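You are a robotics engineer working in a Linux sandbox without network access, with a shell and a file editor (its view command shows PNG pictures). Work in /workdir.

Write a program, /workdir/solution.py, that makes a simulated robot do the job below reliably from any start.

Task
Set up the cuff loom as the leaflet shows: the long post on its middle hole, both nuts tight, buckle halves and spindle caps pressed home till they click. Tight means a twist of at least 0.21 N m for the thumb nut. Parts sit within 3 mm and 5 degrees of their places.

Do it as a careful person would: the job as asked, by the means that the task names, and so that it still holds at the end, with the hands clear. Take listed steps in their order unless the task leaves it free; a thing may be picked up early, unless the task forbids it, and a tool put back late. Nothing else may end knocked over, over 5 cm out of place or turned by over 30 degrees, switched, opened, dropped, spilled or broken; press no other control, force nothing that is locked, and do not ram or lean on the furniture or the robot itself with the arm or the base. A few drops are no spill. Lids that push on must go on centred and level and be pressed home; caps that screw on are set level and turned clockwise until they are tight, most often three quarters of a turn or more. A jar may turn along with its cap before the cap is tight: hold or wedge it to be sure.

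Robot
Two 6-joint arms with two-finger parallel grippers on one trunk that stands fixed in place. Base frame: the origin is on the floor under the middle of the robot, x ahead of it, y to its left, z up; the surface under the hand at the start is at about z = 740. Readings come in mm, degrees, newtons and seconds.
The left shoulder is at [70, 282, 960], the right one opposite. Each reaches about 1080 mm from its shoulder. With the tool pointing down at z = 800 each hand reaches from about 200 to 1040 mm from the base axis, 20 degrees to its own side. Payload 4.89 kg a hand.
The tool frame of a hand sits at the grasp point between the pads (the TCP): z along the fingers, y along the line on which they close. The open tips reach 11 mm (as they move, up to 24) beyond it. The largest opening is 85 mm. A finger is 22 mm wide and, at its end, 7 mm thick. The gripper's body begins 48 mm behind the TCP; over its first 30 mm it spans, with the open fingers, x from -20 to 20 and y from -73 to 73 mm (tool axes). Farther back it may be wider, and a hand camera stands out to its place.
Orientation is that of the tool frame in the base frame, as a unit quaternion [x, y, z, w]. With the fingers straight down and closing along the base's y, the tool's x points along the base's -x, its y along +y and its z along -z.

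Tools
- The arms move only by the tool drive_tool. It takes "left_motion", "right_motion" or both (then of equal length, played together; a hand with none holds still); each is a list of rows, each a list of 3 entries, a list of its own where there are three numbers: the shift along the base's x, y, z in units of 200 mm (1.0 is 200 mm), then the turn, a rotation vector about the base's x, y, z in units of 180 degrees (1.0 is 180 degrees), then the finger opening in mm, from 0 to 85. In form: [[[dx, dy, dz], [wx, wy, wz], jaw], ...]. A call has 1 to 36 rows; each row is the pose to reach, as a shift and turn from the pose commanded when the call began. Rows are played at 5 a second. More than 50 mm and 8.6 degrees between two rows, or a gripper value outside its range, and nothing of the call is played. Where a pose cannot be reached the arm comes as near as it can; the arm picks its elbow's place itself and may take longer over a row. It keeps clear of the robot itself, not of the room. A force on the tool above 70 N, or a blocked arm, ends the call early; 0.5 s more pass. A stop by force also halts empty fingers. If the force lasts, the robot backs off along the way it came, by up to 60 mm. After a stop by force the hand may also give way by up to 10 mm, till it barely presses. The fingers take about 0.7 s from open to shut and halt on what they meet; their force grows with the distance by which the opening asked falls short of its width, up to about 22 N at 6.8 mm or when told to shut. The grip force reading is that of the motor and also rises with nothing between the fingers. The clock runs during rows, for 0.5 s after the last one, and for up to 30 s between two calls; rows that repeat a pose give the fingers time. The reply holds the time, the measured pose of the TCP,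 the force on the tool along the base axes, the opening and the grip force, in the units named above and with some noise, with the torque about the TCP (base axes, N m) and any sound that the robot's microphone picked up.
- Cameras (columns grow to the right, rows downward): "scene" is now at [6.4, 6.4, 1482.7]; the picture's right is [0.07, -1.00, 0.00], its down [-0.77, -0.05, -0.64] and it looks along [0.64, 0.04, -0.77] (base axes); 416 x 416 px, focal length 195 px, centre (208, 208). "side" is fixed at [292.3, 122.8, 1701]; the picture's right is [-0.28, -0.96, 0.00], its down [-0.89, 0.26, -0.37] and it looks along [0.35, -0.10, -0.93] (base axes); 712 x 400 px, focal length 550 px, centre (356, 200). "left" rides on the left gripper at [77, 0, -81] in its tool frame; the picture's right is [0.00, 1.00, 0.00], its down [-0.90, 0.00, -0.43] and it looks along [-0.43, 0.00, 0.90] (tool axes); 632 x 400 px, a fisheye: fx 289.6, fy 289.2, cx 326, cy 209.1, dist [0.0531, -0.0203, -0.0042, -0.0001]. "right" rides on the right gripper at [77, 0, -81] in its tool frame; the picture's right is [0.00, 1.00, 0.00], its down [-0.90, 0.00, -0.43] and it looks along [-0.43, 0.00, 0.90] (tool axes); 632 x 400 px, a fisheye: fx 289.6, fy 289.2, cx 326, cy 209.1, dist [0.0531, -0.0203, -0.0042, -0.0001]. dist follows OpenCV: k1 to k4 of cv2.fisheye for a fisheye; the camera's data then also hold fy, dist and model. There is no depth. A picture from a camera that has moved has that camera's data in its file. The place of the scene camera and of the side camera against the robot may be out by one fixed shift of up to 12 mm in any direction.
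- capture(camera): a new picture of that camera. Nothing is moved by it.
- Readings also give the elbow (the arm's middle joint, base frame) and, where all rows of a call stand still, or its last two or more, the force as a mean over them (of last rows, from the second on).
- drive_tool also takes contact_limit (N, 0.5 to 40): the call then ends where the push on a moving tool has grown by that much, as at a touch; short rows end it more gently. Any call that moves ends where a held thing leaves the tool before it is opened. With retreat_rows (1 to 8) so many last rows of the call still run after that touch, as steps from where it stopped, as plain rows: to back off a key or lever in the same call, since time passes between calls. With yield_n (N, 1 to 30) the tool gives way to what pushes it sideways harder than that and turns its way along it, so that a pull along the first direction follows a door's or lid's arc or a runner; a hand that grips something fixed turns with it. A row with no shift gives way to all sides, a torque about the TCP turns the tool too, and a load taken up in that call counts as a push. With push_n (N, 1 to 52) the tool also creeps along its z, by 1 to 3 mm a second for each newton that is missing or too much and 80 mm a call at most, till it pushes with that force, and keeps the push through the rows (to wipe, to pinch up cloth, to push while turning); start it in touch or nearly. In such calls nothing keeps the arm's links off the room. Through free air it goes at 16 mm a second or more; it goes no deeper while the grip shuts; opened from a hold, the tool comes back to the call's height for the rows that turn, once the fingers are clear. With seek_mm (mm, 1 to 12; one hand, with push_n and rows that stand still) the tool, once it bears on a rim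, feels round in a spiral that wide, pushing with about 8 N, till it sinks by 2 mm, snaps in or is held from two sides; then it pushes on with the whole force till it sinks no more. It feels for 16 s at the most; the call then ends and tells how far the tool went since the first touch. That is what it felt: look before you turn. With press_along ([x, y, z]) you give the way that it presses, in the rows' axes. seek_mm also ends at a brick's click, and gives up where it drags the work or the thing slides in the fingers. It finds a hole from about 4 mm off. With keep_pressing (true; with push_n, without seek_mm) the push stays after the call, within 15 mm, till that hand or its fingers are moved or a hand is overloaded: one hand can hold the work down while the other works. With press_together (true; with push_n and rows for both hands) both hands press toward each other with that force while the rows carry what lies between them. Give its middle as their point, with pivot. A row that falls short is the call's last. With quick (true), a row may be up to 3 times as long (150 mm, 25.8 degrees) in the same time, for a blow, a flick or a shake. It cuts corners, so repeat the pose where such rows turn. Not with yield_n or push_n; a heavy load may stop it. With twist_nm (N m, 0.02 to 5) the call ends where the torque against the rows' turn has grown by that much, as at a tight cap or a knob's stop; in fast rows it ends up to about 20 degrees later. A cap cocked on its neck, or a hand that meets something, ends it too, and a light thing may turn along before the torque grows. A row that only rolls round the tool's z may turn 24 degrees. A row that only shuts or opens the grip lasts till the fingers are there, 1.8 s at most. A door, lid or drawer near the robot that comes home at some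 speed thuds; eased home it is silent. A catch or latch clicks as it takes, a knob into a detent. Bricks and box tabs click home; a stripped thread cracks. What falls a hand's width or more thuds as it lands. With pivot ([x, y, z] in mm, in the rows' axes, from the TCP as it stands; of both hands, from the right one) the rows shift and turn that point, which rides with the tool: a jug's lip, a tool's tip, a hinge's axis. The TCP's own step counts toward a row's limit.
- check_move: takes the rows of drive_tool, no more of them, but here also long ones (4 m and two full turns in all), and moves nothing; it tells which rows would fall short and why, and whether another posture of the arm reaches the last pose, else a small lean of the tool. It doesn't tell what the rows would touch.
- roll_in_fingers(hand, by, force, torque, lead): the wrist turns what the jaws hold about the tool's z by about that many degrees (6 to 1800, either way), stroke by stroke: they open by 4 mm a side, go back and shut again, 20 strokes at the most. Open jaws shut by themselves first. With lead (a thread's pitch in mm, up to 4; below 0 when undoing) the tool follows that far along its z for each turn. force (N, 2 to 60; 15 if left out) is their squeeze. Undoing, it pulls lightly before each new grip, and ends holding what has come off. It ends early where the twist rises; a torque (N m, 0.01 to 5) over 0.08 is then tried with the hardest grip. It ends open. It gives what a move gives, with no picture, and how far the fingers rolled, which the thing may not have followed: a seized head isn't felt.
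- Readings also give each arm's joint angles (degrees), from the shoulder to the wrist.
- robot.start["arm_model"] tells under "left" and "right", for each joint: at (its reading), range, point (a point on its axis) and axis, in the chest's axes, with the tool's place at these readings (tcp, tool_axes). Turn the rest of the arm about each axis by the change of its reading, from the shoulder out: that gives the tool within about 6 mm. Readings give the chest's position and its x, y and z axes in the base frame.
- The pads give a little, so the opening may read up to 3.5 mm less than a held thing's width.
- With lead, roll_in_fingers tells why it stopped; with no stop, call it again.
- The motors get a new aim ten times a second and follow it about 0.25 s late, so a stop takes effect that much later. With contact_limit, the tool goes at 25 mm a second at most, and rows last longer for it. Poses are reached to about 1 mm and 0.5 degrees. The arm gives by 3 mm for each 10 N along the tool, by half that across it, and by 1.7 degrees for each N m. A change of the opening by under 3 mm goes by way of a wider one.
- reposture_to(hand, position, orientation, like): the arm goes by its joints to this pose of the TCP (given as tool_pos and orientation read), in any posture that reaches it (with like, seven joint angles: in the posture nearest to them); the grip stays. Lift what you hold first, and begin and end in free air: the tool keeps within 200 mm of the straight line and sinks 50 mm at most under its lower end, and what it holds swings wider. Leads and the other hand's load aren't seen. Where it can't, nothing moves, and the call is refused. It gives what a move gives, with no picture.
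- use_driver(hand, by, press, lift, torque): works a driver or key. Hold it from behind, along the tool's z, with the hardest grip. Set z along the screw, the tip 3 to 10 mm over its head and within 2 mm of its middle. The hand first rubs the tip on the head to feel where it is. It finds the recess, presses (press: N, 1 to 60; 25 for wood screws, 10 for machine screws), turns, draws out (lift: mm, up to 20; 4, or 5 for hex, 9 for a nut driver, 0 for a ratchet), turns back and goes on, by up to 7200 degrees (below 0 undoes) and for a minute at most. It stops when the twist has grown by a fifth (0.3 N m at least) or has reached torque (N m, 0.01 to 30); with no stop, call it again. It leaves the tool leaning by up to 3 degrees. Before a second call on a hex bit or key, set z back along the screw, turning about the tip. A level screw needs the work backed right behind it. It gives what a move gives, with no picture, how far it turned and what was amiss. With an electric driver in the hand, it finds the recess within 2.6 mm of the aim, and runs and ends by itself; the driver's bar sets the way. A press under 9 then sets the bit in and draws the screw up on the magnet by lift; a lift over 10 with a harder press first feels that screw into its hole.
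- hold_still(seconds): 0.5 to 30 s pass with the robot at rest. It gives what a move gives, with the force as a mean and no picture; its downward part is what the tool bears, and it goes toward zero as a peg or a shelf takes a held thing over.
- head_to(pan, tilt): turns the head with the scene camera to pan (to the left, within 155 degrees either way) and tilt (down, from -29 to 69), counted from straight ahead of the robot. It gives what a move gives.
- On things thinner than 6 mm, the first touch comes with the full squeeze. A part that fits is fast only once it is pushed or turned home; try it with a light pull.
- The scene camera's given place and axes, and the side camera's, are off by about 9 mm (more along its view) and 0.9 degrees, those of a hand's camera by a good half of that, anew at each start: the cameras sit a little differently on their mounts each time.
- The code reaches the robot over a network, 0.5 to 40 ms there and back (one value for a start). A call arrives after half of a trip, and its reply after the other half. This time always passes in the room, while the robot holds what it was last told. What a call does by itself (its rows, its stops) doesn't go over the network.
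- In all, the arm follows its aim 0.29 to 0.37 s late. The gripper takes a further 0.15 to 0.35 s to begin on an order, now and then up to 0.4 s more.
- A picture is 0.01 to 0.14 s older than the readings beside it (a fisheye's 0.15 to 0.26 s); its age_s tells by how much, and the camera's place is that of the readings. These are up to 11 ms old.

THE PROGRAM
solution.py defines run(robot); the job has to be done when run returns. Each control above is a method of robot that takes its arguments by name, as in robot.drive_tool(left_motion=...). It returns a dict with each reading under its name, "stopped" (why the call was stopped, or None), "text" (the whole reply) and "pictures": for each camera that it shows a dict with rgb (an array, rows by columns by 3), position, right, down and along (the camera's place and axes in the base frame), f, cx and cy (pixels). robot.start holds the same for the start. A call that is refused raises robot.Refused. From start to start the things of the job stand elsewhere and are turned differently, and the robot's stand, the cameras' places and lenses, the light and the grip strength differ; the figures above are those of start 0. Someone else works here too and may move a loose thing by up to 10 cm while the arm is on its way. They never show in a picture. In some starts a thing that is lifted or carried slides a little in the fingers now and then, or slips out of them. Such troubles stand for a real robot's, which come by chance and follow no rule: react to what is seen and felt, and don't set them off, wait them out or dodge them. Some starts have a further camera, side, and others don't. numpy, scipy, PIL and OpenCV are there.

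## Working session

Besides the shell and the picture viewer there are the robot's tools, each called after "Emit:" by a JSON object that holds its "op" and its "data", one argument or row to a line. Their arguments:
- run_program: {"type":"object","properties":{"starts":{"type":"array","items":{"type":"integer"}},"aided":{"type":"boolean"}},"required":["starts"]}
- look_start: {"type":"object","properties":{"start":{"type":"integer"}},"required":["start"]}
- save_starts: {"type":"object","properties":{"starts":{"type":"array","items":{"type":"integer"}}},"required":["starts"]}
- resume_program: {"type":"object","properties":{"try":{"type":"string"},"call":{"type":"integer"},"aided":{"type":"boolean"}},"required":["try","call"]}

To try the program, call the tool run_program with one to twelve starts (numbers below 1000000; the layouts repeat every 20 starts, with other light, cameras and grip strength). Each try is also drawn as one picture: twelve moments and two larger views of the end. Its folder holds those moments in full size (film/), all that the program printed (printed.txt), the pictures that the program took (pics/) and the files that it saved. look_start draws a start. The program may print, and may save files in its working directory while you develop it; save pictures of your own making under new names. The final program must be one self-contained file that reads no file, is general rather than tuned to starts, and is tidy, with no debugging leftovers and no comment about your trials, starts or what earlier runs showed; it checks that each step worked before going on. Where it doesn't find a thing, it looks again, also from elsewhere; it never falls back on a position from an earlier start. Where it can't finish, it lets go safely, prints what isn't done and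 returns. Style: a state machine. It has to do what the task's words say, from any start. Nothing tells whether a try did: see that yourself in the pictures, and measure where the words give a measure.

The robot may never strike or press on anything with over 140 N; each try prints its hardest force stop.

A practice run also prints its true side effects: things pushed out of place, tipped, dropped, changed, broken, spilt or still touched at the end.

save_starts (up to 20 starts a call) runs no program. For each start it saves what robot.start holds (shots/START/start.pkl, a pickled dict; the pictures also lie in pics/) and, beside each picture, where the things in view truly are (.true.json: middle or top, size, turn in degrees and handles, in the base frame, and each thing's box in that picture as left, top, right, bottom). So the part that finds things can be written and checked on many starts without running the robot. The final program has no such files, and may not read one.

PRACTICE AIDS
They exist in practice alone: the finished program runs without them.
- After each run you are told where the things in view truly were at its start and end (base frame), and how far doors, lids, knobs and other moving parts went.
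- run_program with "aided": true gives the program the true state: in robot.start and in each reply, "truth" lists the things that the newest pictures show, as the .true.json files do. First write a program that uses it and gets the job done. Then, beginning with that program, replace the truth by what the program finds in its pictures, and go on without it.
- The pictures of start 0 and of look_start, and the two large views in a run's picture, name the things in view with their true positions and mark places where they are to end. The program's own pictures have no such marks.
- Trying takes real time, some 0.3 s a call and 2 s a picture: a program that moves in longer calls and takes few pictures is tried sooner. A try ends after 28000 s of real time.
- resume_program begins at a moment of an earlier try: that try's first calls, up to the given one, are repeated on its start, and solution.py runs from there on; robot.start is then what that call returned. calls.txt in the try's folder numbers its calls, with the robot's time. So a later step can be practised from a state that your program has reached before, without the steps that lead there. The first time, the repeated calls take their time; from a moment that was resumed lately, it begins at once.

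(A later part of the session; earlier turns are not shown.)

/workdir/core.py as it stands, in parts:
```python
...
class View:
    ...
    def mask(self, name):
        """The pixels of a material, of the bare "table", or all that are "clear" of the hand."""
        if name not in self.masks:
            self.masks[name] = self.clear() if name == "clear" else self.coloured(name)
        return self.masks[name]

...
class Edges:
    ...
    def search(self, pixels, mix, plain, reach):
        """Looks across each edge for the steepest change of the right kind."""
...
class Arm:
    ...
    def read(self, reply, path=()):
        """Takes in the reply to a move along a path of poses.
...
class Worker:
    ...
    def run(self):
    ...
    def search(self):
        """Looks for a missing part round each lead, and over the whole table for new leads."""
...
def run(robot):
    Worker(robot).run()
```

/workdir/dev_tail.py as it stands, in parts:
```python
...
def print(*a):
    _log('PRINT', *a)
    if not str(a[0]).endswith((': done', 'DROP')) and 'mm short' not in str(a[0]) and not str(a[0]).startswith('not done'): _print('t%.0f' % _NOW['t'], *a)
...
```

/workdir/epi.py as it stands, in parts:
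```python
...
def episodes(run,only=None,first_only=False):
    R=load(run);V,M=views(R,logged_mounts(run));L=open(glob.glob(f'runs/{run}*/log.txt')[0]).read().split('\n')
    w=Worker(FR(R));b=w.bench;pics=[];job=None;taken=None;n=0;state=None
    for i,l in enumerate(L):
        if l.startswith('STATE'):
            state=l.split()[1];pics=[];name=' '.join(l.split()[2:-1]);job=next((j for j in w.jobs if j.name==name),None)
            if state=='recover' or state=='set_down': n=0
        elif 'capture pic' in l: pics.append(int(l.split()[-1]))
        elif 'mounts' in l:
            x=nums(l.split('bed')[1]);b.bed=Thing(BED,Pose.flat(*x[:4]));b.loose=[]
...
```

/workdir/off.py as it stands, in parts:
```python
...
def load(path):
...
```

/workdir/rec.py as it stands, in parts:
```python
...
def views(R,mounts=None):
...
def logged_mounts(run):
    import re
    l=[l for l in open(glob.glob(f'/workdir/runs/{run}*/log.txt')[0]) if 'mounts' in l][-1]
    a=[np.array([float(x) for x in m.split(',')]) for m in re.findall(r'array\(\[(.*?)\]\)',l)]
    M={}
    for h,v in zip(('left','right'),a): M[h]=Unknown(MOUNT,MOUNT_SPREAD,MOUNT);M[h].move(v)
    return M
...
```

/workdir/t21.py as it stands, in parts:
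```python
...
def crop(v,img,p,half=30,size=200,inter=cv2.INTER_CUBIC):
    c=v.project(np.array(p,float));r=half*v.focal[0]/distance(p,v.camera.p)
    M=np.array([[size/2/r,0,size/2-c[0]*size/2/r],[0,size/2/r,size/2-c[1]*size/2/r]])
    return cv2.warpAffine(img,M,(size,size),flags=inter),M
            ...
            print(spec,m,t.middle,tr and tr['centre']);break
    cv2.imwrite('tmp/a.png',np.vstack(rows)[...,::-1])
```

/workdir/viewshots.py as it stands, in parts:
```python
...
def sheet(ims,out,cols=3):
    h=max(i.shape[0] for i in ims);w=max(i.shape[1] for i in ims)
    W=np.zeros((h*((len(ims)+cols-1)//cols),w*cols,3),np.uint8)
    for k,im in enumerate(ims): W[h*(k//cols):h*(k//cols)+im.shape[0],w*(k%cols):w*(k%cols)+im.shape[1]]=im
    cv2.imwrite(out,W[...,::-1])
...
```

Emit:
{"op": "run_program", "data": {
  "starts": [60,61,62,63,64,65,66,67],
  "aided": true
}}

```text
start 60: the program ran to its end; ended at 1897 s after 442 calls; force stops 0; side effects: none; picture: runs/021_start60/film.png
truly, at the start (base frame, mm): cuff loom bed middle [604.0, 50.0, 761.0], turned -90.0 degrees; short post middle [668.0, -110.0, 770.0], turned 88.0 degrees; long post middle [702.0, 242.0, 770.0], turned -71.0 degrees; bobbin spindle middle [748.0, 76.0, 781.0], turned 90.0 degrees; orange bobbin middle [492.0, 344.0, 762.0], turned 26.0 degrees; bobbin spindle middle [748.0, 24.0, 781.0], turned 90.0 degrees; green bobbin middle [718.0, -253.0, 762.0], turned 0.0 degrees; red buckle tongue middle [621.0, -269.0, 746.0], turned 20.0 degrees; red buckle socket middle [597.0, 357.0, 746.0], turned -169.0 degrees; thumb nut middle [698.0, 382.0, 747.0], turned 90.0 degrees; thumb nut middle [748.0, -139.0, 747.0], turned 80.0 degrees; spindle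 cap middle [491.0, 232.0, 749.0], turned -36.0 degrees; spindle cap middle [493.0, -186.0, 749.0], turned -54.0 degrees; white sample bracelet middle [594.0, 523.0, 749.0], turned -58.0 degrees; pin block middle [573.0, -360.0, 752.0], turned -78.0 degrees; purple sample bracelet middle [472.0, 527.0, 749.0], turned 132.0 degrees
truly, at the end (base frame, mm): cuff loom bed middle [604.0, 50.0, 761.0], turned -90.0 degrees; short post middle [677.0, -111.0, 770.0], turned 88.0 degrees; long post middle [702.0, 242.0, 770.0], turned -69.0 degrees; bobbin spindle middle [648.0, 95.0, 782.0], turned 67.0 degrees; orange bobbin middle [647.0, 96.0, 784.0], turned -170.0 degrees; bobbin spindle middle [745.0, 22.0, 782.0], turned 90.0 degrees; green bobbin middle [718.0, -253.0, 762.0], turned 0.0 degrees; red buckle tongue middle [621.0, -269.0, 746.0], turned 20.0 degrees; red buckle socket middle [597.0, 357.0, 746.0], turned -169.0 degrees; thumb nut middle [573.0, 235.0, 781.0], turned 67.0 degrees; thumb nut middle [629.0, -116.0, 750.0], turned 100.0 degrees; spindle cap middle [648.0, 95.0, 818.0], turned -35.0 degrees; spindle cap middle [493.0, -186.0, 749.0], turned -54.0 degrees; purple sample bracelet middle [472.0, 527.0, 749.0], turned 132.0 degrees; pink tier middle [348.0, 530.0, 761.0], turned -103.0 degrees; frame pin middle [565.0, -642.0, 801.0], turned 90.0 degrees
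t218 nut of the short post: the left hand can't reach that far
t636 nut of the short post: the part slipped out of the fingers
t781 nut of the long post: the part slipped out of the fingers
t860 nut of the long post: the fingers met something on their way to the part
t936 nut of the long post: the fingers met something on their way to the part
t1014 nut of the long post: the fingers met something on their way to the part
t1098 nut of the long post: the fingers met something on their way to the part
t1178 nut of the long post: the fingers met something on their way to the part
t1236 nut of the long post: the fingers met something on their way to the part
t1241 GIVING UP nut of the long post
t1365 spindle of the orange bobbin: the part slipped out of the fingers
t1619 spindle of the green bobbin: the part isn't where it was
t1750 spindle of the green bobbin: the spindle is nowhere to be seen
t1750 GIVING UP spindle of the green bobbin
real 4322 s, sim 1897 s, calls 442, pics 122

start 61: the program ran to its end; ended at 2072 s after 500 calls; force stops 0; side effects: none; picture: runs/021_start61/film.png
truly, at the start (base frame, mm): cuff loom bed middle [494.0, 89.0, 761.0], turned -78.0 degrees; short post middle [660.0, -36.0, 770.0], turned 93.0 degrees; long post middle [683.0, 274.0, 770.0], turned -124.0 degrees; bobbin spindle middle [698.0, 126.0, 781.0], turned 90.0 degrees; orange bobbin middle [693.0, 406.0, 762.0], turned -96.0 degrees; bobbin spindle middle [698.0, 74.0, 781.0], turned 90.0 degrees; green bobbin middle [643.0, -192.0, 762.0], turned 73.0 degrees; red buckle tongue middle [499.0, -193.0, 746.0], turned -9.0 degrees; red buckle socket middle [421.0, 384.0, 746.0], turned -139.0 degrees; thumb nut middle [620.0, 448.0, 747.0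], turned -42.0 degrees; thumb nut middle [436.0, -224.0, 747.0], turned 117.0 degrees; spindle cap middle [652.0, 65.0, 749.0], turned -168.0 degrees; spindle cap middle [751.0, -112.0, 749.0], turned 54.0 degrees; guide plate middle [628.0, -300.0, 745.0], turned -98.0 degrees; pin block middle [523.0, -310.0, 752.0], turned -78.0 degrees; ball post middle [643.0, -385.0, 756.0], turned -90.0 degrees
truly, at the end (base frame, mm): cuff loom bed middle [494.0, 88.0, 761.0], turned -78.0 degrees; short post middle [660.0, -36.0, 770.0], turned 93.0 degrees; long post middle [683.0, 274.0, 770.0], turned -124.0 degrees; bobbin spindle middle [528.0, 142.0, 782.0], turned 114.0 degrees; orange bobbin middle [528.0, 142.0, 784.0], turned -111.0 degrees; bobbin spindle middle [546.0, 53.0, 782.0], turned -96.0 degrees; green bobbin middle [546.0, 52.0, 784.0], turned -60.0 degrees; red buckle tongue middle [503.0, -180.0, 746.0], turned 37.0 degrees; red buckle socket middle [421.0, 384.0, 746.0], turned -139.0 degrees; thumb nut middle [426.0, 263.0, 781.0], turned -102.0 degrees; thumb nut middle [354.0, 30.0, 747.0], turned -66.0 degrees; spindle cap middle [528.0, 142.0, 818.0], turned -172.0 degrees; spindle cap middle [335.0, 15.0, 750.0], turned -54.0 degrees; frame pin middle [515.0, -592.0, 801.0], turned 90.0 degrees; frame pin middle [550.0, -611.0, 801.0], turned 90.0 degrees; purple sample bracelet middle [422.0, 577.0, 749.0], turned 132.0 degrees
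t949 GIVING UP nut of the long post
t1600 cap of the orange bobbin: the fingers closed to 0 mm, not on the part
t2042 cap of the green bobbin: the spindle cap is nowhere to be seen
t2042 GIVING UP cap of the green bobbin
real 4652 s, sim 2072 s, calls 500, pics 132

start 62: the program ran to its end; ended at 1820 s after 470 calls; force stops 0; side effects: none; picture: runs/021_start62/film.png
truly, at the start (base frame, mm): cuff loom bed middle [572.0, -103.0, 761.0], turned -97.0 degrees; short post middle [748.0, -219.0, 770.0], turned 77.0 degrees; long post middle [738.0, 121.0, 770.0], turned -88.0 degrees; bobbin spindle middle [798.0, -74.0, 781.0], turned 90.0 degrees; orange bobbin middle [498.0, 247.0, 762.0], turned 5.0 degrees; bobbin spindle middle [798.0, -126.0, 781.0], turned 90.0 degrees; green bobbin middle [834.0, -281.0, 762.0], turned 131.0 degrees; red buckle tongue middle [733.0, -337.0, 746.0], turned -20.0 degrees; red buckle socket middle [598.0, 175.0, 746.0], turned 175.0 degrees; thumb nut middle [816.0, 33.0, 747.0], turned 82.0 degrees; thumb nut middle [838.0, -23.0, 747.0], turned -125.0 degrees; spindle cap middle [640.0, 279.0, 749.0], turned 22.0 degrees; spindle cap middle [943.0, -327.0, 749.0], turned 126.0 degrees; pin block middle [623.0, -510.0, 752.0], turned -78.0 degrees; guide plate middle [728.0, -500.0, 745.0], turned -98.0 degrees; ball post middle [743.0, -585.0, 756.0], turned -90.0 degrees
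truly, at the end (base frame, mm): cuff loom bed middle [572.0, -103.0, 761.0], turned -97.0 degrees; short post middle [748.0, -219.0, 770.0], turned 77.0 degrees; long post middle [738.0, 121.0, 770.0], turned -88.0 degrees; bobbin spindle middle [611.0, -152.0, 782.0], turned -141.0 degrees; orange bobbin middle [621.0, -63.0, 784.0], turned 79.0 degrees; bobbin spindle middle [621.0, -63.0, 782.0], turned -131.0 degrees; green bobbin middle [611.0, -152.0, 784.0], turned 162.0 degrees; red buckle tongue middle [733.0, -337.0, 746.0], turned -20.0 degrees; red buckle socket middle [598.0, 175.0, 746.0], turned 175.0 degrees; thumb nut middle [562.0, 85.0, 781.0], turned 159.0 degrees; thumb nut middle [347.0, 32.0, 747.0], turned 103.0 degrees; spindle cap middle [621.0, -63.0, 818.0], turned 25.0 degrees; spindle cap middle [611.0, -152.0, 818.0], turned 177.0 degrees; yellow sample bracelet middle [406.0, 503.0, 749.0], turned -128.0 degrees; teal tier middle [543.0, 500.0, 761.0], turned -86.0 degrees; pink tier middle [398.0, 380.0, 761.0], turned -102.0 degrees
t958 GIVING UP nut of the long post
t1581 green bobbin: the right hand can't reach that far
t1585 green bobbin: the right hand can't reach that far
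real 4023 s, sim 1820 s, calls 470, pics 120

start 63: the program ran to its end; ended at 2325 s after 543 calls; force stops 0; side effects: none; picture: runs/021_start63/film.png
truly, at the start (base frame, mm): cuff loom bed middle [554.0, 50.0, 761.0], turned -90.0 degrees; short post middle [652.0, -70.0, 770.0], turned 110.0 degrees; long post middle [633.0, 214.0, 770.0], turned -101.0 degrees; bobbin spindle middle [698.0, 76.0, 781.0], turned 90.0 degrees; orange bobbin middle [742.0, 166.0, 762.0], turned 24.0 degrees; bobbin spindle middle [698.0, 24.0, 781.0], turned 90.0 degrees; green bobbin middle [685.0, -171.0, 762.0], turned -164.0 degrees; red buckle tongue middle [540.0, -234.0, 746.0], turned -4.0 degrees; red buckle socket middle [654.0, 328.0, 746.0], turned -154.0 degrees; thumb nut middle [392.0, 139.0, 747.0], turned -166.0 degrees; thumb nut middle [603.0, -222.0, 747.0], turned 12.0 degrees; spindle cap middle [705.0, 232.0, 749.0], turned 70.0 degrees; spindle cap middle [441.0, -132.0, 749.0], turned -111.0 degrees; pin block middle [523.0, -360.0, 752.0], turned -78.0 degrees; guide plate middle [628.0, -350.0, 745.0], turned -98.0 degrees; ball post middle [643.0, -435.0, 756.0], turned -90.0 degrees
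truly, at the end (base frame, mm): cuff loom bed middle [554.0, 50.0, 761.0], turned -90.0 degrees; short post middle [652.0, -70.0, 770.0], turned 110.0 degrees; long post middle [633.0, 214.0, 770.0], turned -102.0 degrees; bobbin spindle middle [598.0, 95.0, 782.0], turned 170.0 degrees; orange bobbin middle [598.0, 95.0, 784.0], turned -112.0 degrees; bobbin spindle middle [598.0, 5.0, 782.0], turned 110.0 degrees; green bobbin middle [598.0, 5.0, 784.0], turned -172.0 degrees; red buckle tongue middle [540.0, -234.0, 746.0], turned -4.0 degrees; red buckle socket middle [654.0, 328.0, 746.0], turned -154.0 degrees; thumb nut middle [522.0, 235.0, 781.0], turned 120.0 degrees; thumb nut middle [523.0, -115.0, 781.0], turned 113.0 degrees; spindle cap middle [584.0, 37.0, 767.0], turned 178.0 degrees; spindle cap middle [591.0, -41.0, 751.0], turned -75.0 degrees; frame pin middle [515.0, -642.0, 801.0], turned 90.0 degrees; purple sample bracelet middle [422.0, 527.0, 749.0], turned 132.0 degrees; frame pin middle [550.0, -661.0, 801.0], turned 90.0 degrees
t181 nut of the long post: the fingers closed to 0 mm, not on the part
t776 cap of the orange bobbin: the part isn't where it was
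t824 cap of the orange bobbin: the part isn't where it was
t879 cap of the orange bobbin: the part isn't where it was
t937 cap of the orange bobbin: the part isn't where it was
t1024 cap of the orange bobbin: the fingers met something on their way to the part
t1080 cap of the orange bobbin: the part isn't where it was
t1174 cap of the orange bobbin: the fingers met something on their way to the part
t1178 GIVING UP cap of the orange bobbin
t1627 cap of the green bobbin: the fingers met something on their way to the part
t1686 cap of the green bobbin: the part isn't where it was
t2299 cap of the green bobbin: the spindle cap is nowhere to be seen
t2299 GIVING UP cap of the green bobbin
real 6579 s, sim 2325 s, calls 543, pics 175

start 64: the program ran to its end; ended at 2285 s after 543 calls; force stops 0; side effects: none; picture: runs/021_start64/film.png
truly, at the start (base frame, mm): cuff loom bed middle [551.0, 104.0, 761.0], turned -90.0 degrees; short post middle [651.0, -50.0, 770.0], turned 99.0 degrees; long post middle [647.0, 301.0, 770.0], turned -88.0 degrees; bobbin spindle middle [698.0, 126.0, 781.0], turned 90.0 degrees; orange bobbin middle [410.0, 136.0, 762.0], turned -41.0 degrees; bobbin spindle middle [698.0, 74.0, 781.0], turned 90.0 degrees; green bobbin middle [756.0, -51.0, 762.0], turned 76.0 degrees; red buckle tongue middle [636.0, -198.0, 746.0], turned -8.0 degrees; red buckle socket middle [423.0, 350.0, 746.0], turned 156.0 degrees; thumb nut middle [756.0, 298.0, 747.0], turned -139.0 degrees; thumb nut middle [367.0, -83.0, 747.0], turned 28.0 degrees; spindle cap middle [699.0, 200.0, 749.0], turned -164.0 degrees; spindle cap middle [687.0, -143.0, 749.0], turned -128.0 degrees; pin block middle [523.0, -310.0, 752.0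], turned -78.0 degrees; guide plate middle [628.0, -300.0, 745.0], turned -98.0 degrees; white sample bracelet middle [544.0, 573.0, 749.0], turned -58.0 degrees
truly, at the end (base frame, mm): cuff loom bed middle [551.0, 104.0, 761.0], turned -89.0 degrees; short post middle [651.0, -50.0, 770.0], turned 99.0 degrees; long post middle [647.0, 301.0, 770.0], turned -88.0 degrees; bobbin spindle middle [594.0, 150.0, 782.0], turned 79.0 degrees; orange bobbin middle [594.0, 150.0, 784.0], turned 0.0 degrees; bobbin spindle middle [595.0, 60.0, 782.0], turned 169.0 degrees; green bobbin middle [594.0, 60.0, 784.0], turned -32.0 degrees; red buckle tongue middle [636.0, -198.0, 746.0], turned -8.0 degrees; red buckle socket middle [423.0, 350.0, 746.0], turned 156.0 degrees; thumb nut middle [521.0, -61.0, 781.0], turned -113.0 degrees; thumb nut middle [518.0, 289.0, 781.0], turned 114.0 degrees; spindle cap middle [594.0, 150.0, 818.0], turned -156.0 degrees; spindle cap middle [658.0, -80.0, 810.0], turned -129.0 degrees; frame pin middle [515.0, -592.0, 801.0], turned 90.0 degrees; frame pin middle [550.0, -611.0, 801.0], turned 90.0 degrees; purple sample bracelet middle [422.0, 577.0, 749.0], turned 132.0 degrees
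t554 green bobbin: the fingers met something on their way to the part
t671 green bobbin: the fingers closed to 42 mm, not on the part
t745 green bobbin: the fingers closed to 42 mm, not on the part
t2249 cap of the green bobbin: the spindle cap is nowhere to be seen
t2249 GIVING UP cap of the green bobbin
real 5622 s, sim 2285 s, calls 543, pics 173

start 65: the program ran to its end; ended at 1975 s after 429 calls; force stops 0; side effects: none; picture: runs/021_start65/film.png
truly, at the start (base frame, mm): cuff loom bed middle [654.0, 100.0, 761.0], turned -90.0 degrees; short post middle [767.0, -63.0, 770.0], turned 78.0 degrees; long post middle [721.0, 333.0, 770.0], turned -87.0 degrees; bobbin spindle middle [798.0, 126.0, 781.0], turned 90.0 degrees; orange bobbin middle [829.0, 369.0, 762.0], turned 59.0 degrees; bobbin spindle middle [798.0, 74.0, 781.0], turned 90.0 degrees; green bobbin middle [499.0, 51.0, 762.0], turned -54.0 degrees; red buckle tongue middle [499.0, -85.0, 746.0], turned 15.0 degrees; red buckle socket middle [586.0, 366.0, 746.0], turned 171.0 degrees; thumb nut middle [804.0, 218.0, 747.0], turned -90.0 degrees; thumb nut middle [850.0, -115.0, 747.0], turned 60.0 degrees; spindle cap middle [488.0, 316.0, 749.0], turned -177.0 degrees; spindle cap middle [820.0, -177.0, 749.0], turned -170.0 degrees; guide plate middle [728.0, -300.0, 745.0], turned -98.0 degrees; ball post middle [743.0, -385.0, 756.0], turned -90.0 degrees; pin block middle [623.0, -310.0, 752.0], turned -78.0 degrees
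truly, at the end (base frame, mm): cuff loom bed middle [654.0, 100.0, 761.0], turned -90.0 degrees; short post middle [767.0, -63.0, 770.0], turned 78.0 degrees; long post middle [722.0, 333.0, 770.0], turned -85.0 degrees; bobbin spindle middle [721.0, 179.0, 758.0], turned -63.0 degrees; orange bobbin middle [829.0, 369.0, 762.0], turned 59.0 degrees; bobbin spindle middle [698.0, 55.0, 782.0], turned 171.0 degrees; green bobbin middle [697.0, 55.0, 784.0], turned -56.0 degrees; red buckle tongue middle [499.0, -85.0, 746.0], turned 15.0 degrees; red buckle socket middle [586.0, 366.0, 746.0], turned 171.0 degrees; thumb nut middle [349.0, -7.0, 747.0], turned -152.0 degrees; thumb nut middle [623.0, -65.0, 781.0], turned 165.0 degrees; spindle cap middle [687.0, 188.0, 751.0], turned -144.0 degrees; spindle cap middle [820.0, -177.0, 749.0], turned -170.0 degrees; pink tier middle [398.0, 580.0, 761.0], turned -102.0 degrees; purple sample bracelet middle [521.0, 577.0, 749.0], turned 132.0 degrees; frame pin middle [615.0, -592.0, 801.0], turned 90.0 degrees
t850 GIVING UP nut of the short post
t1057 spindle of the orange bobbin: the spindle is nowhere to be seen
t1057 GIVING UP spindle of the orange bobbin
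t1939 cap of the green bobbin: the spindle cap is nowhere to be seen
t1939 GIVING UP cap of the green bobbin
real 5036 s, sim 1975 s, calls 429, pics 138

start 66: the program ran to its end; ended at 3148 s after 698 calls; force stops 0; side effects: none; picture: runs/021_start66/film.png
truly, at the start (base frame, mm): cuff loom bed middle [604.0, 0.0, 761.0], turned -90.0 degrees; short post middle [680.0, -153.0, 770.0], turned 87.0 degrees; long post middle [668.0, 212.0, 770.0], turned -87.0 degrees; bobbin spindle middle [748.0, 26.0, 781.0], turned 90.0 degrees; orange bobbin middle [646.0, 345.0, 762.0], turned -83.0 degrees; bobbin spindle middle [748.0, -26.0, 781.0], turned 90.0 degrees; green bobbin middle [799.0, -177.0, 762.0], turned -102.0 degrees; red buckle tongue middle [549.0, -290.0, 746.0], turned 16.0 degrees; red buckle socket middle [496.0, 307.0, 746.0], turned 170.0 degrees; thumb nut middle [742.0, 195.0, 747.0], turned 124.0 degrees; thumb nut middle [679.0, -320.0, 747.0], turned -9.0 degrees; spindle cap middle [752.0, 133.0, 749.0], turned 132.0 degrees; spindle cap middle [720.0, 68.0, 749.0], turned -44.0 degrees; pin block middle [573.0, -410.0, 752.0], turned -78.0 degrees; guide plate middle [678.0, -400.0, 745.0], turned -98.0 degrees; ball post middle [693.0, -485.0, 756.0], turned -90.0 degrees
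truly, at the end (base frame, mm): cuff loom bed middle [604.0, 0.0, 761.0], turned -90.0 degrees; short post middle [680.0, -153.0, 770.0], turned 87.0 degrees; long post middle [668.0, 212.0, 770.0], turned -87.0 degrees; bobbin spindle middle [647.0, 45.0, 782.0], turned -171.0 degrees; orange bobbin middle [647.0, 46.0, 784.0], turned -105.0 degrees; bobbin spindle middle [648.0, -45.0, 782.0], turned 89.0 degrees; green bobbin middle [647.0, -45.0, 784.0], turned 36.0 degrees; red buckle tongue middle [549.0, -290.0, 746.0], turned 16.0 degrees; red buckle socket middle [496.0, 307.0, 746.0], turned 170.0 degrees; thumb nut middle [573.0, 185.0, 781.0], turned -22.0 degrees; thumb nut middle [344.0, 8.0, 747.0], turned 127.0 degrees; spindle cap middle [691.0, 36.0, 750.0], turned 148.0 degrees; spindle cap middle [362.0, 34.0, 750.0], turned -105.0 degrees; purple sample bracelet middle [472.0, 477.0, 749.0], turned 132.0 degrees; teal tier middle [493.0, 600.0, 761.0], turned -86.0 degrees; yellow sample bracelet middle [356.0, 603.0, 749.0], turned -128.0 degrees
t508 nut of the long post: the part slipped out of the fingers
t1038 GIVING UP nut of the long post
t1337 orange bobbin: the fingers closed to 42 mm, not on the part
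t1398 orange bobbin: the fingers closed to 42 mm, not on the part
t1453 orange bobbin: the fingers closed to 42 mm, not on the part
t1517 orange bobbin: the part slipped out of the fingers
t1849 cap of the orange bobbin: the part isn't where it was
t2518 cap of the orange bobbin: the spindle cap is nowhere to be seen
t2518 GIVING UP cap of the orange bobbin
t2953 cap of the green bobbin: the fingers met something on their way to the part
t3014 cap of the green bobbin: the fingers met something on their way to the part
t3078 cap of the green bobbin: the fingers met something on their way to the part
t3139 cap of the green bobbin: the fingers met something on their way to the part
t3143 GIVING UP cap of the green bobbin
real 6627 s, sim 3148 s, calls 698, pics 207

start 67: the program ran to its end; ended at 2622 s after 634 calls; force stops 0; side effects: cuff cap1 on the floor; picture: runs/021_start67/film.png
truly, at the start (base frame, mm): cuff loom bed middle [584.0, -13.0, 761.0], turned -85.0 degrees; short post middle [750.0, -105.0, 770.0], turned 109.0 degrees; long post middle [739.0, 164.0, 770.0], turned -112.0 degrees; bobbin spindle middle [798.0, 26.0, 781.0], turned 90.0 degrees; orange bobbin middle [829.0, 162.0, 762.0], turned -93.0 degrees; bobbin spindle middle [798.0, -26.0, 781.0], turned 90.0 degrees; green bobbin middle [752.0, -320.0, 762.0], turned -112.0 degrees; red buckle tongue middle [540.0, -284.0, 746.0], turned 3.0 degrees; red buckle socket middle [721.0, 295.0, 746.0], turned -172.0 degrees; thumb nut middle [528.0, 268.0, 747.0], turned -1.0 degrees; thumb nut middle [751.0, -218.0, 747.0], turned -39.0 degrees; spindle cap middle [858.0, 39.0, 749.0], turned 130.0 degrees; spindle cap middle [839.0, -149.0, 749.0], turned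 -89.0 degrees; white sample bracelet middle [644.0, 473.0, 749.0], turned -58.0 degrees; purple sample bracelet middle [522.0, 477.0, 749.0], turned 132.0 degrees; pin block middle [623.0, -410.0, 752.0], turned -78.0 degrees
truly, at the end (base frame, mm): cuff loom bed middle [584.0, -13.0, 761.0], turned -85.0 degrees; short post middle [750.0, -105.0, 770.0], turned 110.0 degrees; long post middle [738.0, 164.0, 770.0], turned -122.0 degrees; bobbin spindle middle [624.0, 35.0, 782.0], turned 92.0 degrees; orange bobbin middle [624.0, 35.0, 784.0], turned -78.0 degrees; bobbin spindle middle [631.0, -54.0, 782.0], turned 95.0 degrees; green bobbin middle [631.0, -55.0, 784.0], turned -108.0 degrees; red buckle tongue middle [540.0, -284.0, 746.0], turned 3.0 degrees; red buckle socket middle [721.0, 295.0, 746.0], turned -172.0 degrees; thumb nut middle [538.0, 169.0, 781.0], turned 136.0 degrees; thumb nut middle [566.0, -180.0, 781.0], turned 162.0 degrees; spindle cap middle [597.0, -48.0, 768.0], turned -178.0 degrees; spindle cap middle [456.0, -321.0, 10.0], turned -170.0 degrees; pink tier middle [398.0, 480.0, 761.0], turned -103.0 degrees; yellow sample bracelet middle [406.0, 603.0, 749.0], turned -128.0 degrees; purple sample bracelet middle [522.0, 477.0, 749.0], turned 132.0 degrees
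t114 nut of the short post: the part slipped out of the fingers
t1435 cap of the orange bobbin: the part slipped out of the fingers
t1788 cap of the orange bobbin: the spindle cap is nowhere to be seen
t1788 GIVING UP cap of the orange bobbin
t2204 cap of the green bobbin: the fingers met something on their way to the part
t2614 cap of the green bobbin: the spindle cap is nowhere to be seen
t2614 GIVING UP cap of the green bobbin
real 5738 s, sim 2622 s, calls 634, pics 202
```

```bash
cd /workdir; cat > story.py <<'E'
import re,sys,glob
def nums(s): return [float(x) for x in re.findall(r'-?\d+\.?\d*',s)]
def story(run,job):
    L=open(glob.glob(f'/workdir/runs/{run}*/log.txt')[0]).read().split('\n');on=False;state=None;out=[];pic=0;last=None;prev=None
    for l in L:
        if l.startswith('STATE'):
            prev=state;state=l.split()[1];name=' '.join(l.split()[2:-1]);on=job in name
            if on and state=='search': out.append('\n  ')
            if on and state=='set_down': out.append('SET ')
            if on and state in('approach','press','withdraw'): out.append(state[:4]+' ')
            if on and state=='feel': out.append('f')
            continue
        if 'capture pic' in l: pic=int(l.split()[-1])
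        if not on: continue
        s=l.strip()
        if s.startswith('candidates'):
            m=re.search(r'(-?\d\.\d\d) \[(.*?)\] t(\d+)',s);t=re.search(r'truth-est \[(.*?)\] tilt (\d+)',s)
            d=sum(x*x for x in nums(t[1]))**.5 if t else -1
            out.append('p%d %s (%s) t%s/%s d%.0f '%(pic-1,m[1],','.join('%d'%x for x in nums(m[2])),m[3],t and t[2],d))
        elif s.startswith('taking') and state=='pick':
            x=nums(s);out.append('[take c%.0f %s z%.0f lean%.0f pen%.0f] '%(x[0],s.split()[3][0],x[3],180-x[5],x[8]))
        elif s.startswith('held merit'):
            t=re.search(r'truth-est \[(.*?)\] tilt (\d+)',s);out.append('held %s t/%s d%.0f '%(s.split()[2],t and t[2],sum(x*x for x in nums(t[1]))**.5 if t else -1))
        elif s.startswith('PRINT'):
            m=s.split(': ')[-1];out.append('<%s> '%m[:26].replace('the fingers ','').replace('the part ',''))
            if 'done' in m or 'GIVING' in m: out.append('\n')
        elif state=='set_down' and 'contact_limit' in s:
            x=nums(s.split('[')[1]+s.split(']')[1]);out.append('down z%.0f lean%.0f%s '%(x[2],x[4],'' if 'stopped' in s else ' NOTOUCH'))
    print(run[-2:],''.join(out).strip())
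if __name__=='__main__':
    for r in sys.argv[1].split(','): story(r if '_' in r else '0*_start'+r+'/',sys.argv[2])
E
sed -i "s#runs/{run}\*/log.txt#runs/{run}/log.txt#; s#'0\*_start'+r+'/'#'0*_start'+r#" story.py; python3 story.py 60,61,62,65,66 nut
```

```text
60 [take c2 l z771 lean0 pen0] <FORCED DROP> 
  p13 0.97 (770,411,747) t180/180 d1 
  p16 1.01 (770,411,747) t180/180 d1 [take c95 l z767 lean20 pen74] SET <the left hand can't reach > SET held 1.04 t/121 d1 down z766 lean39 
  p21 1.02 (348,33,748) t180/180 d1 [take c96 l z767 lean20 pen74] SET held 1.03 t/121 d1 down z766 lean39 
  p26 1.01 (347,32,748) t180/180 d1 [take c96 l z767 lean20 pen74] SET held 1.05 t/121 d1 down z765 lean39 
  p31 1.01 (346,31,748) t180/180 d1 [take c94 l z767 lean20 pen74] SET held 1.06 t/118 d1 down z765 lean42 
  p36 1.03 (350,29,748) t180/180 d1 [take c94 l z767 lean20 pen74] <slipped out of th> 
  p40 0.89 (379,69,747) t0/0 d1 [take c2 l z771 lean0 pen0] held 0.97 t/0 d0 appr fpres <done> 
[take c2 r z771 lean0 pen0] <FORCED DROP> 
  p47 0.88 (637,-119,755) t112/114 d1 [take c78 r z767 lean8 pen48] <slipped out of th> 
  p51 0.88 (629,-115,750) t37/35 d1 [take c95 r z768 lean37 pen0] <met something > 
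  p55 0.90 (629,-116,750) t37/35 d1 [take c96 r z768 lean37 pen0] <met something > 
  p59 0.90 (629,-116,750) t37/35 d1 [take c107 r z772 lean7 pen12] <met something > 
  p63 0.90 (630,-116,749) t37/35 d1 [take c108 l z772 lean7 pen9] <met something > 
  p67 0.90 (630,-116,749) t37/35 d1 [take c110 r z768 lean37 pen0] <met something > 
  p71 0.91 (629,-116,749) t37/35 d1 [take c111 r z768 lean37 pen0] <met something > <PRINT GIVING UP nut of the>
61 [take c1 l z771 lean0 pen0] <FORCED DROP> 
  p13 0.91 (600,430,748) t0/0 d1 [take c1 l z771 lean0 pen0] held 0.97 t/0 d1 appr fpres <done> 
[take c1 r z771 lean0 pen0] <FORCED DROP> 
  p20 1.03 (520,-216,747) t180/180 d1 
  p23 1.02 (520,-215,748) t180/180 d1 [take c98 r z767 lean20 pen74] SET held 1.04 t/124 d1 down z768 lean36 
  p28 1.00 (353,11,747) t180/180 d1 [take c94 l z767 lean20 pen74] SET held 1.04 t/109 d0 down z764 lean51 
  p33 1.02 (352,28,748) t180/180 d1 [take c96 r z767 lean20 pen74] SET held 1.03 t/121 d1 down z766 lean39 
  p38 0.99 (354,13,748) t180/180 d1 [take c96 l z767 lean20 pen74] SET held 1.06 t/133 d1 down z766 lean27 
  p43 1.05 (342,28,748) t180/180 d1 [take c96 l z767 lean20 pen74] SET held 1.06 t/127 d1 down z766 lean33 
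  p48 1.04 (346,30,748) t180/180 d1 [take c96 l z767 lean20 pen74] SET held 1.01 t/124 d1 down z766 lean36 
  p53 1.04 (349,28,748) t180/180 d1 [take c96 l z767 lean20 pen74] SET held 1.03 t/121 d0 down z766 lean39 <PRINT GIVING UP nut of the>
62 [take c4 l z771 lean0 pen0] <FORCED DROP> 
  p13 0.88 (698,99,747) t0/0 d1 
  p16 0.94 (698,99,747) t0/0 d1 [take c4 l z771 lean0 pen0] held 0.97 t/1 d0 appr fpres <done> 
[take c4 r z771 lean0 pen0] <FORCED DROP> 
  p23 1.01 (892,28,748) t180/180 d1 
  p26 1.05 (892,28,748) t180/180 d1 [take c98 l z767 lean20 pen74] SET held 1.00 t/118 d1 down z765 lean42 
  p31 1.03 (351,9,748) t180/180 d1 [take c94 r z767 lean20 pen74] SET held 1.01 t/127 d0 down z767 lean33 
  p36 1.03 (346,-34,748) t180/180 d1 [take c94 r z767 lean20 pen74] SET held 1.02 t/124 d1 down z766 lean36 
  p41 1.03 (346,-30,748) t180/180 d1 [take c94 r z767 lean20 pen74] SET held 1.03 t/124 d0 down z766 lean36 
  p46 1.02 (346,-30,748) t180/180 d1 [take c96 r z767 lean20 pen74] SET held 1.03 t/118 d0 down z766 lean42 
  p51 1.01 (351,-9,748) t180/180 d1 [take c96 r z767 lean20 pen74] SET held 1.04 t/118 d0 down z765 lean42 
  p56 1.02 (353,-9,748) t180/None d-1 [take c94 l z767 lean20 pen74] SET held 1.03 t/127 d0 down z767 lean33 <PRINT GIVING UP nut of the>
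65 [take c3 l z771 lean0 pen0] <FORCED DROP> 
  p13 0.99 (687,296,748) t180/180 d1 [take c122 l z766 lean10 pen85] SET held 0.92 t/128 d1 down z767 lean42 
  p18 0.98 (410,-3,748) t180/180 d1 [take c94 r z767 lean20 pen74] SET held 1.03 t/127 d1 down z766 lean33 
  p23 0.89 (345,-28,747) t180/180 d1 [take c96 r z767 lean20 pen74] SET held 1.02 t/118 d1 down z767 lean42 
  p28 0.91 (353,-13,747) t180/180 d1 [take c96 r z767 lean20 pen74] SET held 1.00 t/118 d1 down z766 lean42 
  p33 0.92 (350,-9,747) t180/180 d1 [take c94 r z767 lean20 pen74] SET held 1.01 t/118 d1 down z767 lean42 
  p38 0.90 (350,-8,747) t180/180 d1 [take c94 r z767 lean20 pen74] SET held 1.03 t/127 d0 down z768 lean33 
  p43 0.89 (345,-32,747) t180/180 d1 [take c94 r z767 lean20 pen74] SET held 0.97 t/123 d2 down z766 lean39 <PRINT GIVING UP nut of the> 
[take c4 r z771 lean0 pen0] <FORCED DROP> 
  p49 0.98 (350,-7,748) t180/180 d1 [take c4 r z771 lean0 pen0] held 0.90 t/0 d0 appr fpres <done>
66 [take c2 l z771 lean0 pen0] <FORCED DROP> 
  p13 1.05 (632,162,748) t180/180 d1 [take c111 l z766 lean10 pen77] SET held 1.01 t/110 d1 down z762 lean60 
  p18 0.93 (362,6,748) t0/0 d1 [take c2 l z771 lean0 pen0] held 0.97 t/1 d1 appr fpres <done> 
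[take c2 r z771 lean0 pen0] <FORCED DROP> 
  p25 0.98 (604,-287,748) t180/180 d1 [take c94 r z767 lean20 pen74] SET held 1.04 t/121 d2 down z765 lean39 
  p30 1.02 (351,-9,748) t180/180 d1 [take c96 r z767 lean20 pen74] SET held 1.03 t/121 d0 down z812 lean39 <slipped out of th> 
  p35 1.00 (356,-14,748) t180/180 d1 [take c96 r z767 lean20 pen74] SET held 1.05 t/118 d1 down z765 lean42 
  p40 1.00 (350,-31,748) t180/180 d1 [take c94 l z767 lean20 pen74] SET held 1.04 t/115 d1 down z765 lean45 
  p45 1.02 (370,8,748) t180/180 d1 [take c94 l z767 lean20 pen74] SET held 1.06 t/121 d0 down z766 lean39 
  p50 1.04 (347,30,748) t180/180 d1 [take c94 l z767 lean20 pen74] SET held 1.06 t/118 d0 down z766 lean42 
  p55 1.01 (371,10,747) t180/180 d1 [take c96 l z767 lean20 pen74] SET held 1.06 t/121 d0 down z766 lean39 <PRINT GIVING UP nut of the>
```

```bash
cd /workdir && python3 story.py 60,61,62,63,64,65 cap | cut -c1-190
```

```text
60 [take c0 l z768 lean0 pen0] <FORCED DROP> 
  p118 0.92 (501,223,749) t0/0 d0 [take c0 l z768 lean0 pen0] held 0.95 t/0 d0 appr fpres <done>
61 [take c1 l z768 lean0 pen0] <FORCED DROP> 
  p95 0.82 (659,59,749) t0/0 d1 [take c1 l z768 lean0 pen0] <closed to 0 mm> 
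  p99 0.92 (643,118,749) t0/0 d0 [take c0 l z768 lean0 pen0] held 0.96 t/1 d1 appr fpres <done> 
[take c2 r z768 lean0 pen0] <FORCED DROP> 
  p106 0.80 (665,40,748) t87/88 d2 [take c41 l z768 lean37 pen11] SET held 0.87 t/21 d1 down z777 lean30 
  p111 0.82 (337,1,750) t84/88 d1 [take c31 r z767 lean34 pen9] SET held 0.52 t/33 d4 down z781 lean21 
  p116 0.41 (335,15,749) t180/90 d1 
  p120 0.49 (336,15,749) t0/90 d1 
  p124 0.39 (336,16,749) t0/90 d2 
  p128 0.57 (893,226,748) t86/0 d381 
  p131 0.26 (906,228,751) t34/0 d393 
  <the spindle cap is nowhere> <PRINT GIVING UP cap of the>
62 [take c1 l z768 lean0 pen0] <FORCED DROP> 
  p109 0.91 (638,233,749) t0/0 d0 [take c1 l z768 lean0 pen0] held 0.96 t/0 d0 appr fpres <done> 
[take c3 r z768 lean0 pen0] <FORCED DROP> 
  p116 0.92 (863,-285,749) t0/0 d0 [take c8 r z768 lean0 pen0] held 0.91 t/0 d1 appr fpres <done>
63 [take c1 l z768 lean0 pen0] <FORCED DROP> 
  p62 0.61 (583,36,773) t148/0 d6 
  p65 0.83 (584,37,763) t178/0 d4 <isn't where it wa> 
  p69 0.73 (584,37,763) t178/0 d5 <isn't where it wa> 
  p73 0.73 (584,37,763) t178/0 d4 <isn't where it wa> 
  p77 0.77 (585,37,760) t179/0 d7 <isn't where it wa> 
  p81 0.75 (584,37,762) t179/0 d5 [take c180 l z778 lean29 pen69] <met something > 
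  p85 0.74 (584,37,762) t179/0 d5 <isn't where it wa> 
  p89 0.77 (584,37,761) t179/0 d6 [take c184 l z780 lean49 pen58] <met something > <PRINT GIVING UP cap of the> 
[take c1 r z768 lean0 pen0] <FORCED DROP> 
  p94 0.77 (986,90,751) t80/0 d405 
  p97 0.56 (1024,-343,749) t0/135 d528 
  p100 0.30 (790,-548,749) t0/135 d544 
  p103 0.42 (1000,-11,749) t79/135 d410 
  p106 0.46 (999,-108,752) t144/135 d413 
  p109 0.62 (675,-89,775) t34/135 d100 
  p112 0.53 (626,-7,749) t140/135 d49 
  p115 0.67 (939,107,750) t137/0 d362 
  p118 0.76 (591,-41,749) t140/135 d2 [take c184 r z770 lean41 pen43] <met something > 
  p122 0.80 (591,-41,749) t140/135 d2 <isn't where it wa> 
  p126 0.73 (964,89,750) t91/0 d384 
  p129 0.59 (591,-42,750) t140/135 d1 
  p132 0.84 (591,-41,749) t140/135 d2 
  p135 0.72 (949,30,750) t139/135 d365 
  p138 0.58 (591,-42,750) t140/135 d2 
  p141 0.55 (654,240,749) t0/0 d215 
  p144 0.58 (590,-41,749) t140/135 d2 
  p148 0.65 (591,-42,750) t140/135 d1 
  p151 0.74 (591,-42,750) t140/135 d1 
  p154 0.75 (591,-41,750) t140/135 d1 
  p158 0.63 (591,-41,749) t140/135 d2 
  p162 0.63 (1019,-135,753) t80/135 d438 
  p165 0.54 (670,-88,755) t35/135 d92 
  p168 0.66 (676,-89,771) t4/135 d99 
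  p171 0.69 (941,107,750) t137/135 d380 
  p174 0.43 (656,239,749) t0/0 d215 
  <the spindle cap is nowhere> <PRINT GIVING UP cap of the>
64 [take c1 l z768 lean0 pen0] <FORCED DROP> 
  p72 0.91 (664,183,749) t0/0 d0 [take c1 l z768 lean0 pen0] held 0.92 t/0 d1 appr fpres <done> 
[take c1 r z768 lean0 pen0] <FORCED DROP> 
  p79 0.79 (937,111,750) t138/0 d343 
  p82 0.55 (937,-260,749) t180/0 d337 
  p85 0.49 (525,-74,767) t89/0 d140 
  p88 0.32 (750,-517,749) t5/0 d451 
  p91 0.56 (986,1,750) t140/0 d343 
  p94 0.73 (950,90,751) t138/0 d343 
  p97 0.59 (967,-90,752) t77/0 d315 
  p100 0.52 (893,181,754) t35/0 d308 
  p103 0.77 (996,-222,749) t180/0 d372 
  p106 0.51 (899,186,750) t80/0 d314 
  p109 0.69 (190,-8,749) t0/0 d439 
  p112 0.64 (969,-186,749) t180/0 d334 
  p115 0.62 (600,77,768) t81/0 d89 
  p118 0.44 (919,-194,749) t0/0 d291 
  p121 0.44 (953,36,749) t180/0 d322 
  p124 0.56 (1000,-492,749) t180/0 d539 
  p127 0.48 (880,-78,749) t180/0 d230 
  p130 0.54 (761,-535,751) t79/0 d470 
  p133 0.44 (570,183,763) t91/0 d69 
  p136 0.45 (836,-320,749) t0/0 d305 
  p139 0.39 (842,-541,750) t79/0 d500 
  p142 0.48 (990,40,749) t0/0 d358 
  p146 0.65 (995,-93,749) t180/0 d342 
  p149 0.72 (964,75,752) t81/0 d348 
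  p152 0.54 (967,-63,751) t78/0 d315 
  p155 0.42 (642,338,749) t0/0 d206 
  p158 0.50 (672,-64,749) t180/0 d65 
  p161 0.44 (847,-311,749) t180/0 d304 
  p165 0.55 (863,-135,749) t0/0 d221 
  p169 0.64 (525,-69,768) t140/0 d140 
  p172 0.48 (989,-283,749) t90/0 d393 
  <the spindle cap is nowhere> <PRINT GIVING UP cap of the>
65 [take c1 l z768 lean0 pen0] <FORCED DROP> 
  p89 0.67 (688,188,749) t141/135 d2 
  p92 0.80 (1054,57,751) t81/0 d331 
  p95 0.25 (1032,81,750) t89/0 d334 
  p99 0.68 (688,188,749) t140/135 d2 
  p103 0.83 (687,188,749) t180/135 d2 
  p106 0.76 (688,183,754) t138/135 d6 
  p109 0.38 (933,-215,749) t0/0 d119 
  p112 0.73 (690,186,749) t180/135 d4 
  p115 0.86 (687,188,751) t140/135 d0 
  p118 0.56 (979,-478,749) t180/0 d341 
  p121 0.33 (979,-387,749) t180/0 d264 
  p124 0.44 (994,-326,749) t0/0 d229 
  p127 0.71 (629,-72,765) t166/0 d219 
  p130 0.78 (687,188,753) t80/135 d2 
  p133 0.44 (978,-332,749) t0/0 d221 
  p137 0.63 (688,188,750) t140/135 d1 
  <the spindle cap is nowhere> <PRINT GIVING UP cap of the>
```

```bash
cd /workdir && cat > t25.py <<'E'
from t21 import *
# usage: t25.py name half run/pic,pic,pic[@x,y,z] ...
name=sys.argv[1];half=float(sys.argv[2]);tiles=[];cache={}
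for spec in sys.argv[3:]:
    spec,_,at=spec.partition('@');run,pics=spec.split('/');run=os.path.basename(glob.glob('runs/0*_start'+run)[-1])
    if run not in cache: cache={run:views(load(run),logged_mounts(run))[0]}
    V=cache[run];p=np.array(nums(at))
    for k in map(int,pics.split(',')):
        v=V[k];im,_=crop(v,v.rgb,p,half,150);im=(255*(im/255.)**0.7).astype(np.uint8)
        mk,_=crop(v,v.mask(name).astype(np.uint8)*255,p,half,150,cv2.INTER_NEAREST)
        e=cv2.morphologyEx(mk,cv2.MORPH_GRADIENT,np.ones((2,2)))>0;im2=im.copy();im2[e]=(0,255,0)
        cv2.putText(im,'%s/%d'%(run[-2:],k),(2,12),0,0.45,(255,0,0),1);tiles.append(np.vstack([im,im2]))
sheet(tiles,'tmp/a.png',9)
E
python3 t25.py black 32 61/115,116,117@335,15,750 63/64,65,66@584,37,767 63/131,132,133@591,-41,751 64/78,79,80@658,-80,810 65/88,89,90@687,188,751 65/102,103,104@687,188,751; python3 story.py 66,67 cap | cut -c1-170 | awk '!/d[0-9][0-9][0-9] *$/'
```

```text
66 [take c2 l z768 lean0 pen0] <FORCED DROP> 
  p116 0.75 (992,200,751) t138/0 d299 <isn't where it wa> 
  p123 0.67 (694,37,749) t89/88 d1 
  p126 0.68 (694,37,750) t89/88 d0 
  p130 0.83 (694,37,749) t89/88 d1 
  p133 0.82 (695,37,748) t89/88 d2 
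  p136 0.82 (694,36,749) t0/88 d2 
  p143 0.89 (694,37,749) t0/88 d1 
  p146 0.69 (694,37,749) t89/88 d1 
  p149 0.69 (694,37,748) t89/88 d2 
  p155 0.63 (694,37,749) t89/88 d1 
  p162 0.68 (694,37,749) t89/88 d1 
  p165 0.67 (694,37,749) t89/88 d1 
  p171 0.61 (694,37,750) t89/88 d0 
  <the spindle cap is nowhere> <PRINT GIVING UP cap of the> 
[take c7 l z768 lean0 pen0] <FORCED DROP> 
  p175 0.89 (700,76,749) t180/180 d0 
  p178 0.90 (700,76,749) t180/180 d0 [take c95 l z767 lean40 pen61] SET held 0.89 t/121 d1 down z782 lean21 
  p183 0.85 (337,34,749) t155/154 d2 [take c70 r z771 lean45 pen48] SET held 0.68 t/92 d4 down z781 lean18 
  p188 0.89 (336,-17,750) t130/135 d1 [take c56 l z768 lean40 pen32] SET held 0.94 t/71 d1 down z782 lean24 
  p193 0.84 (362,34,749) t87/None d-1 [take c34 l z769 lean37 pen11] <met something > 
  p197 0.86 (362,34,749) t87/88 d2 [take c37 r z767 lean47 pen14] <met something > 
  p201 0.91 (362,34,749) t87/88 d1 [take c45 l z768 lean7 pen24] <met something > 
  p205 0.84 (362,34,749) t87/None d-1 [take c48 l z767 lean7 pen26] <met something > <PRINT GIVING UP cap of the>
67 [take c2 r z768 lean0 pen0] <FORCED DROP> 
  p92 0.77 (762,-53,748) t158/163 d2 
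  p95 0.83 (762,-51,751) t25/163 d2 [take c35 r z771 lean13 pen9] SET <slipped out of th> 
  <the spindle cap is nowhere> <PRINT GIVING UP cap of the> 
[take c4 l z768 lean0 pen0] <FORCED DROP> 
  p139 0.00 (630,-53,818) t0/90 d60 
  p145 0.00 (631,-54,818) t0/90 d61 
  p158 0.53 (647,-42,769) t78/90 d51 
  p161 0.74 (597,-48,767) t90/90 d1 [take c140 r z788 lean41 pen15] <met something > 
  p165 0.69 (597,-48,765) t90/90 d3 
  p171 0.00 (630,-55,818) t0/90 d60 
  p174 0.63 (597,-48,768) t90/90 d0 
  p180 0.83 (597,-48,769) t90/90 d1 
  p183 0.87 (597,-48,768) t90/90 d0 
  p187 0.73 (597,-48,768) t90/90 d0 
  p190 0.69 (597,-48,768) t90/90 d0 
  p194 0.74 (597,-48,768) t90/90 d0 
  p198 0.76 (597,-48,768) t90/90 d0 
  p201 0.58 (603,-84,749) t180/90 d41 
  <the spindle cap is nowhere> <PRINT GIVING UP cap of the>
```

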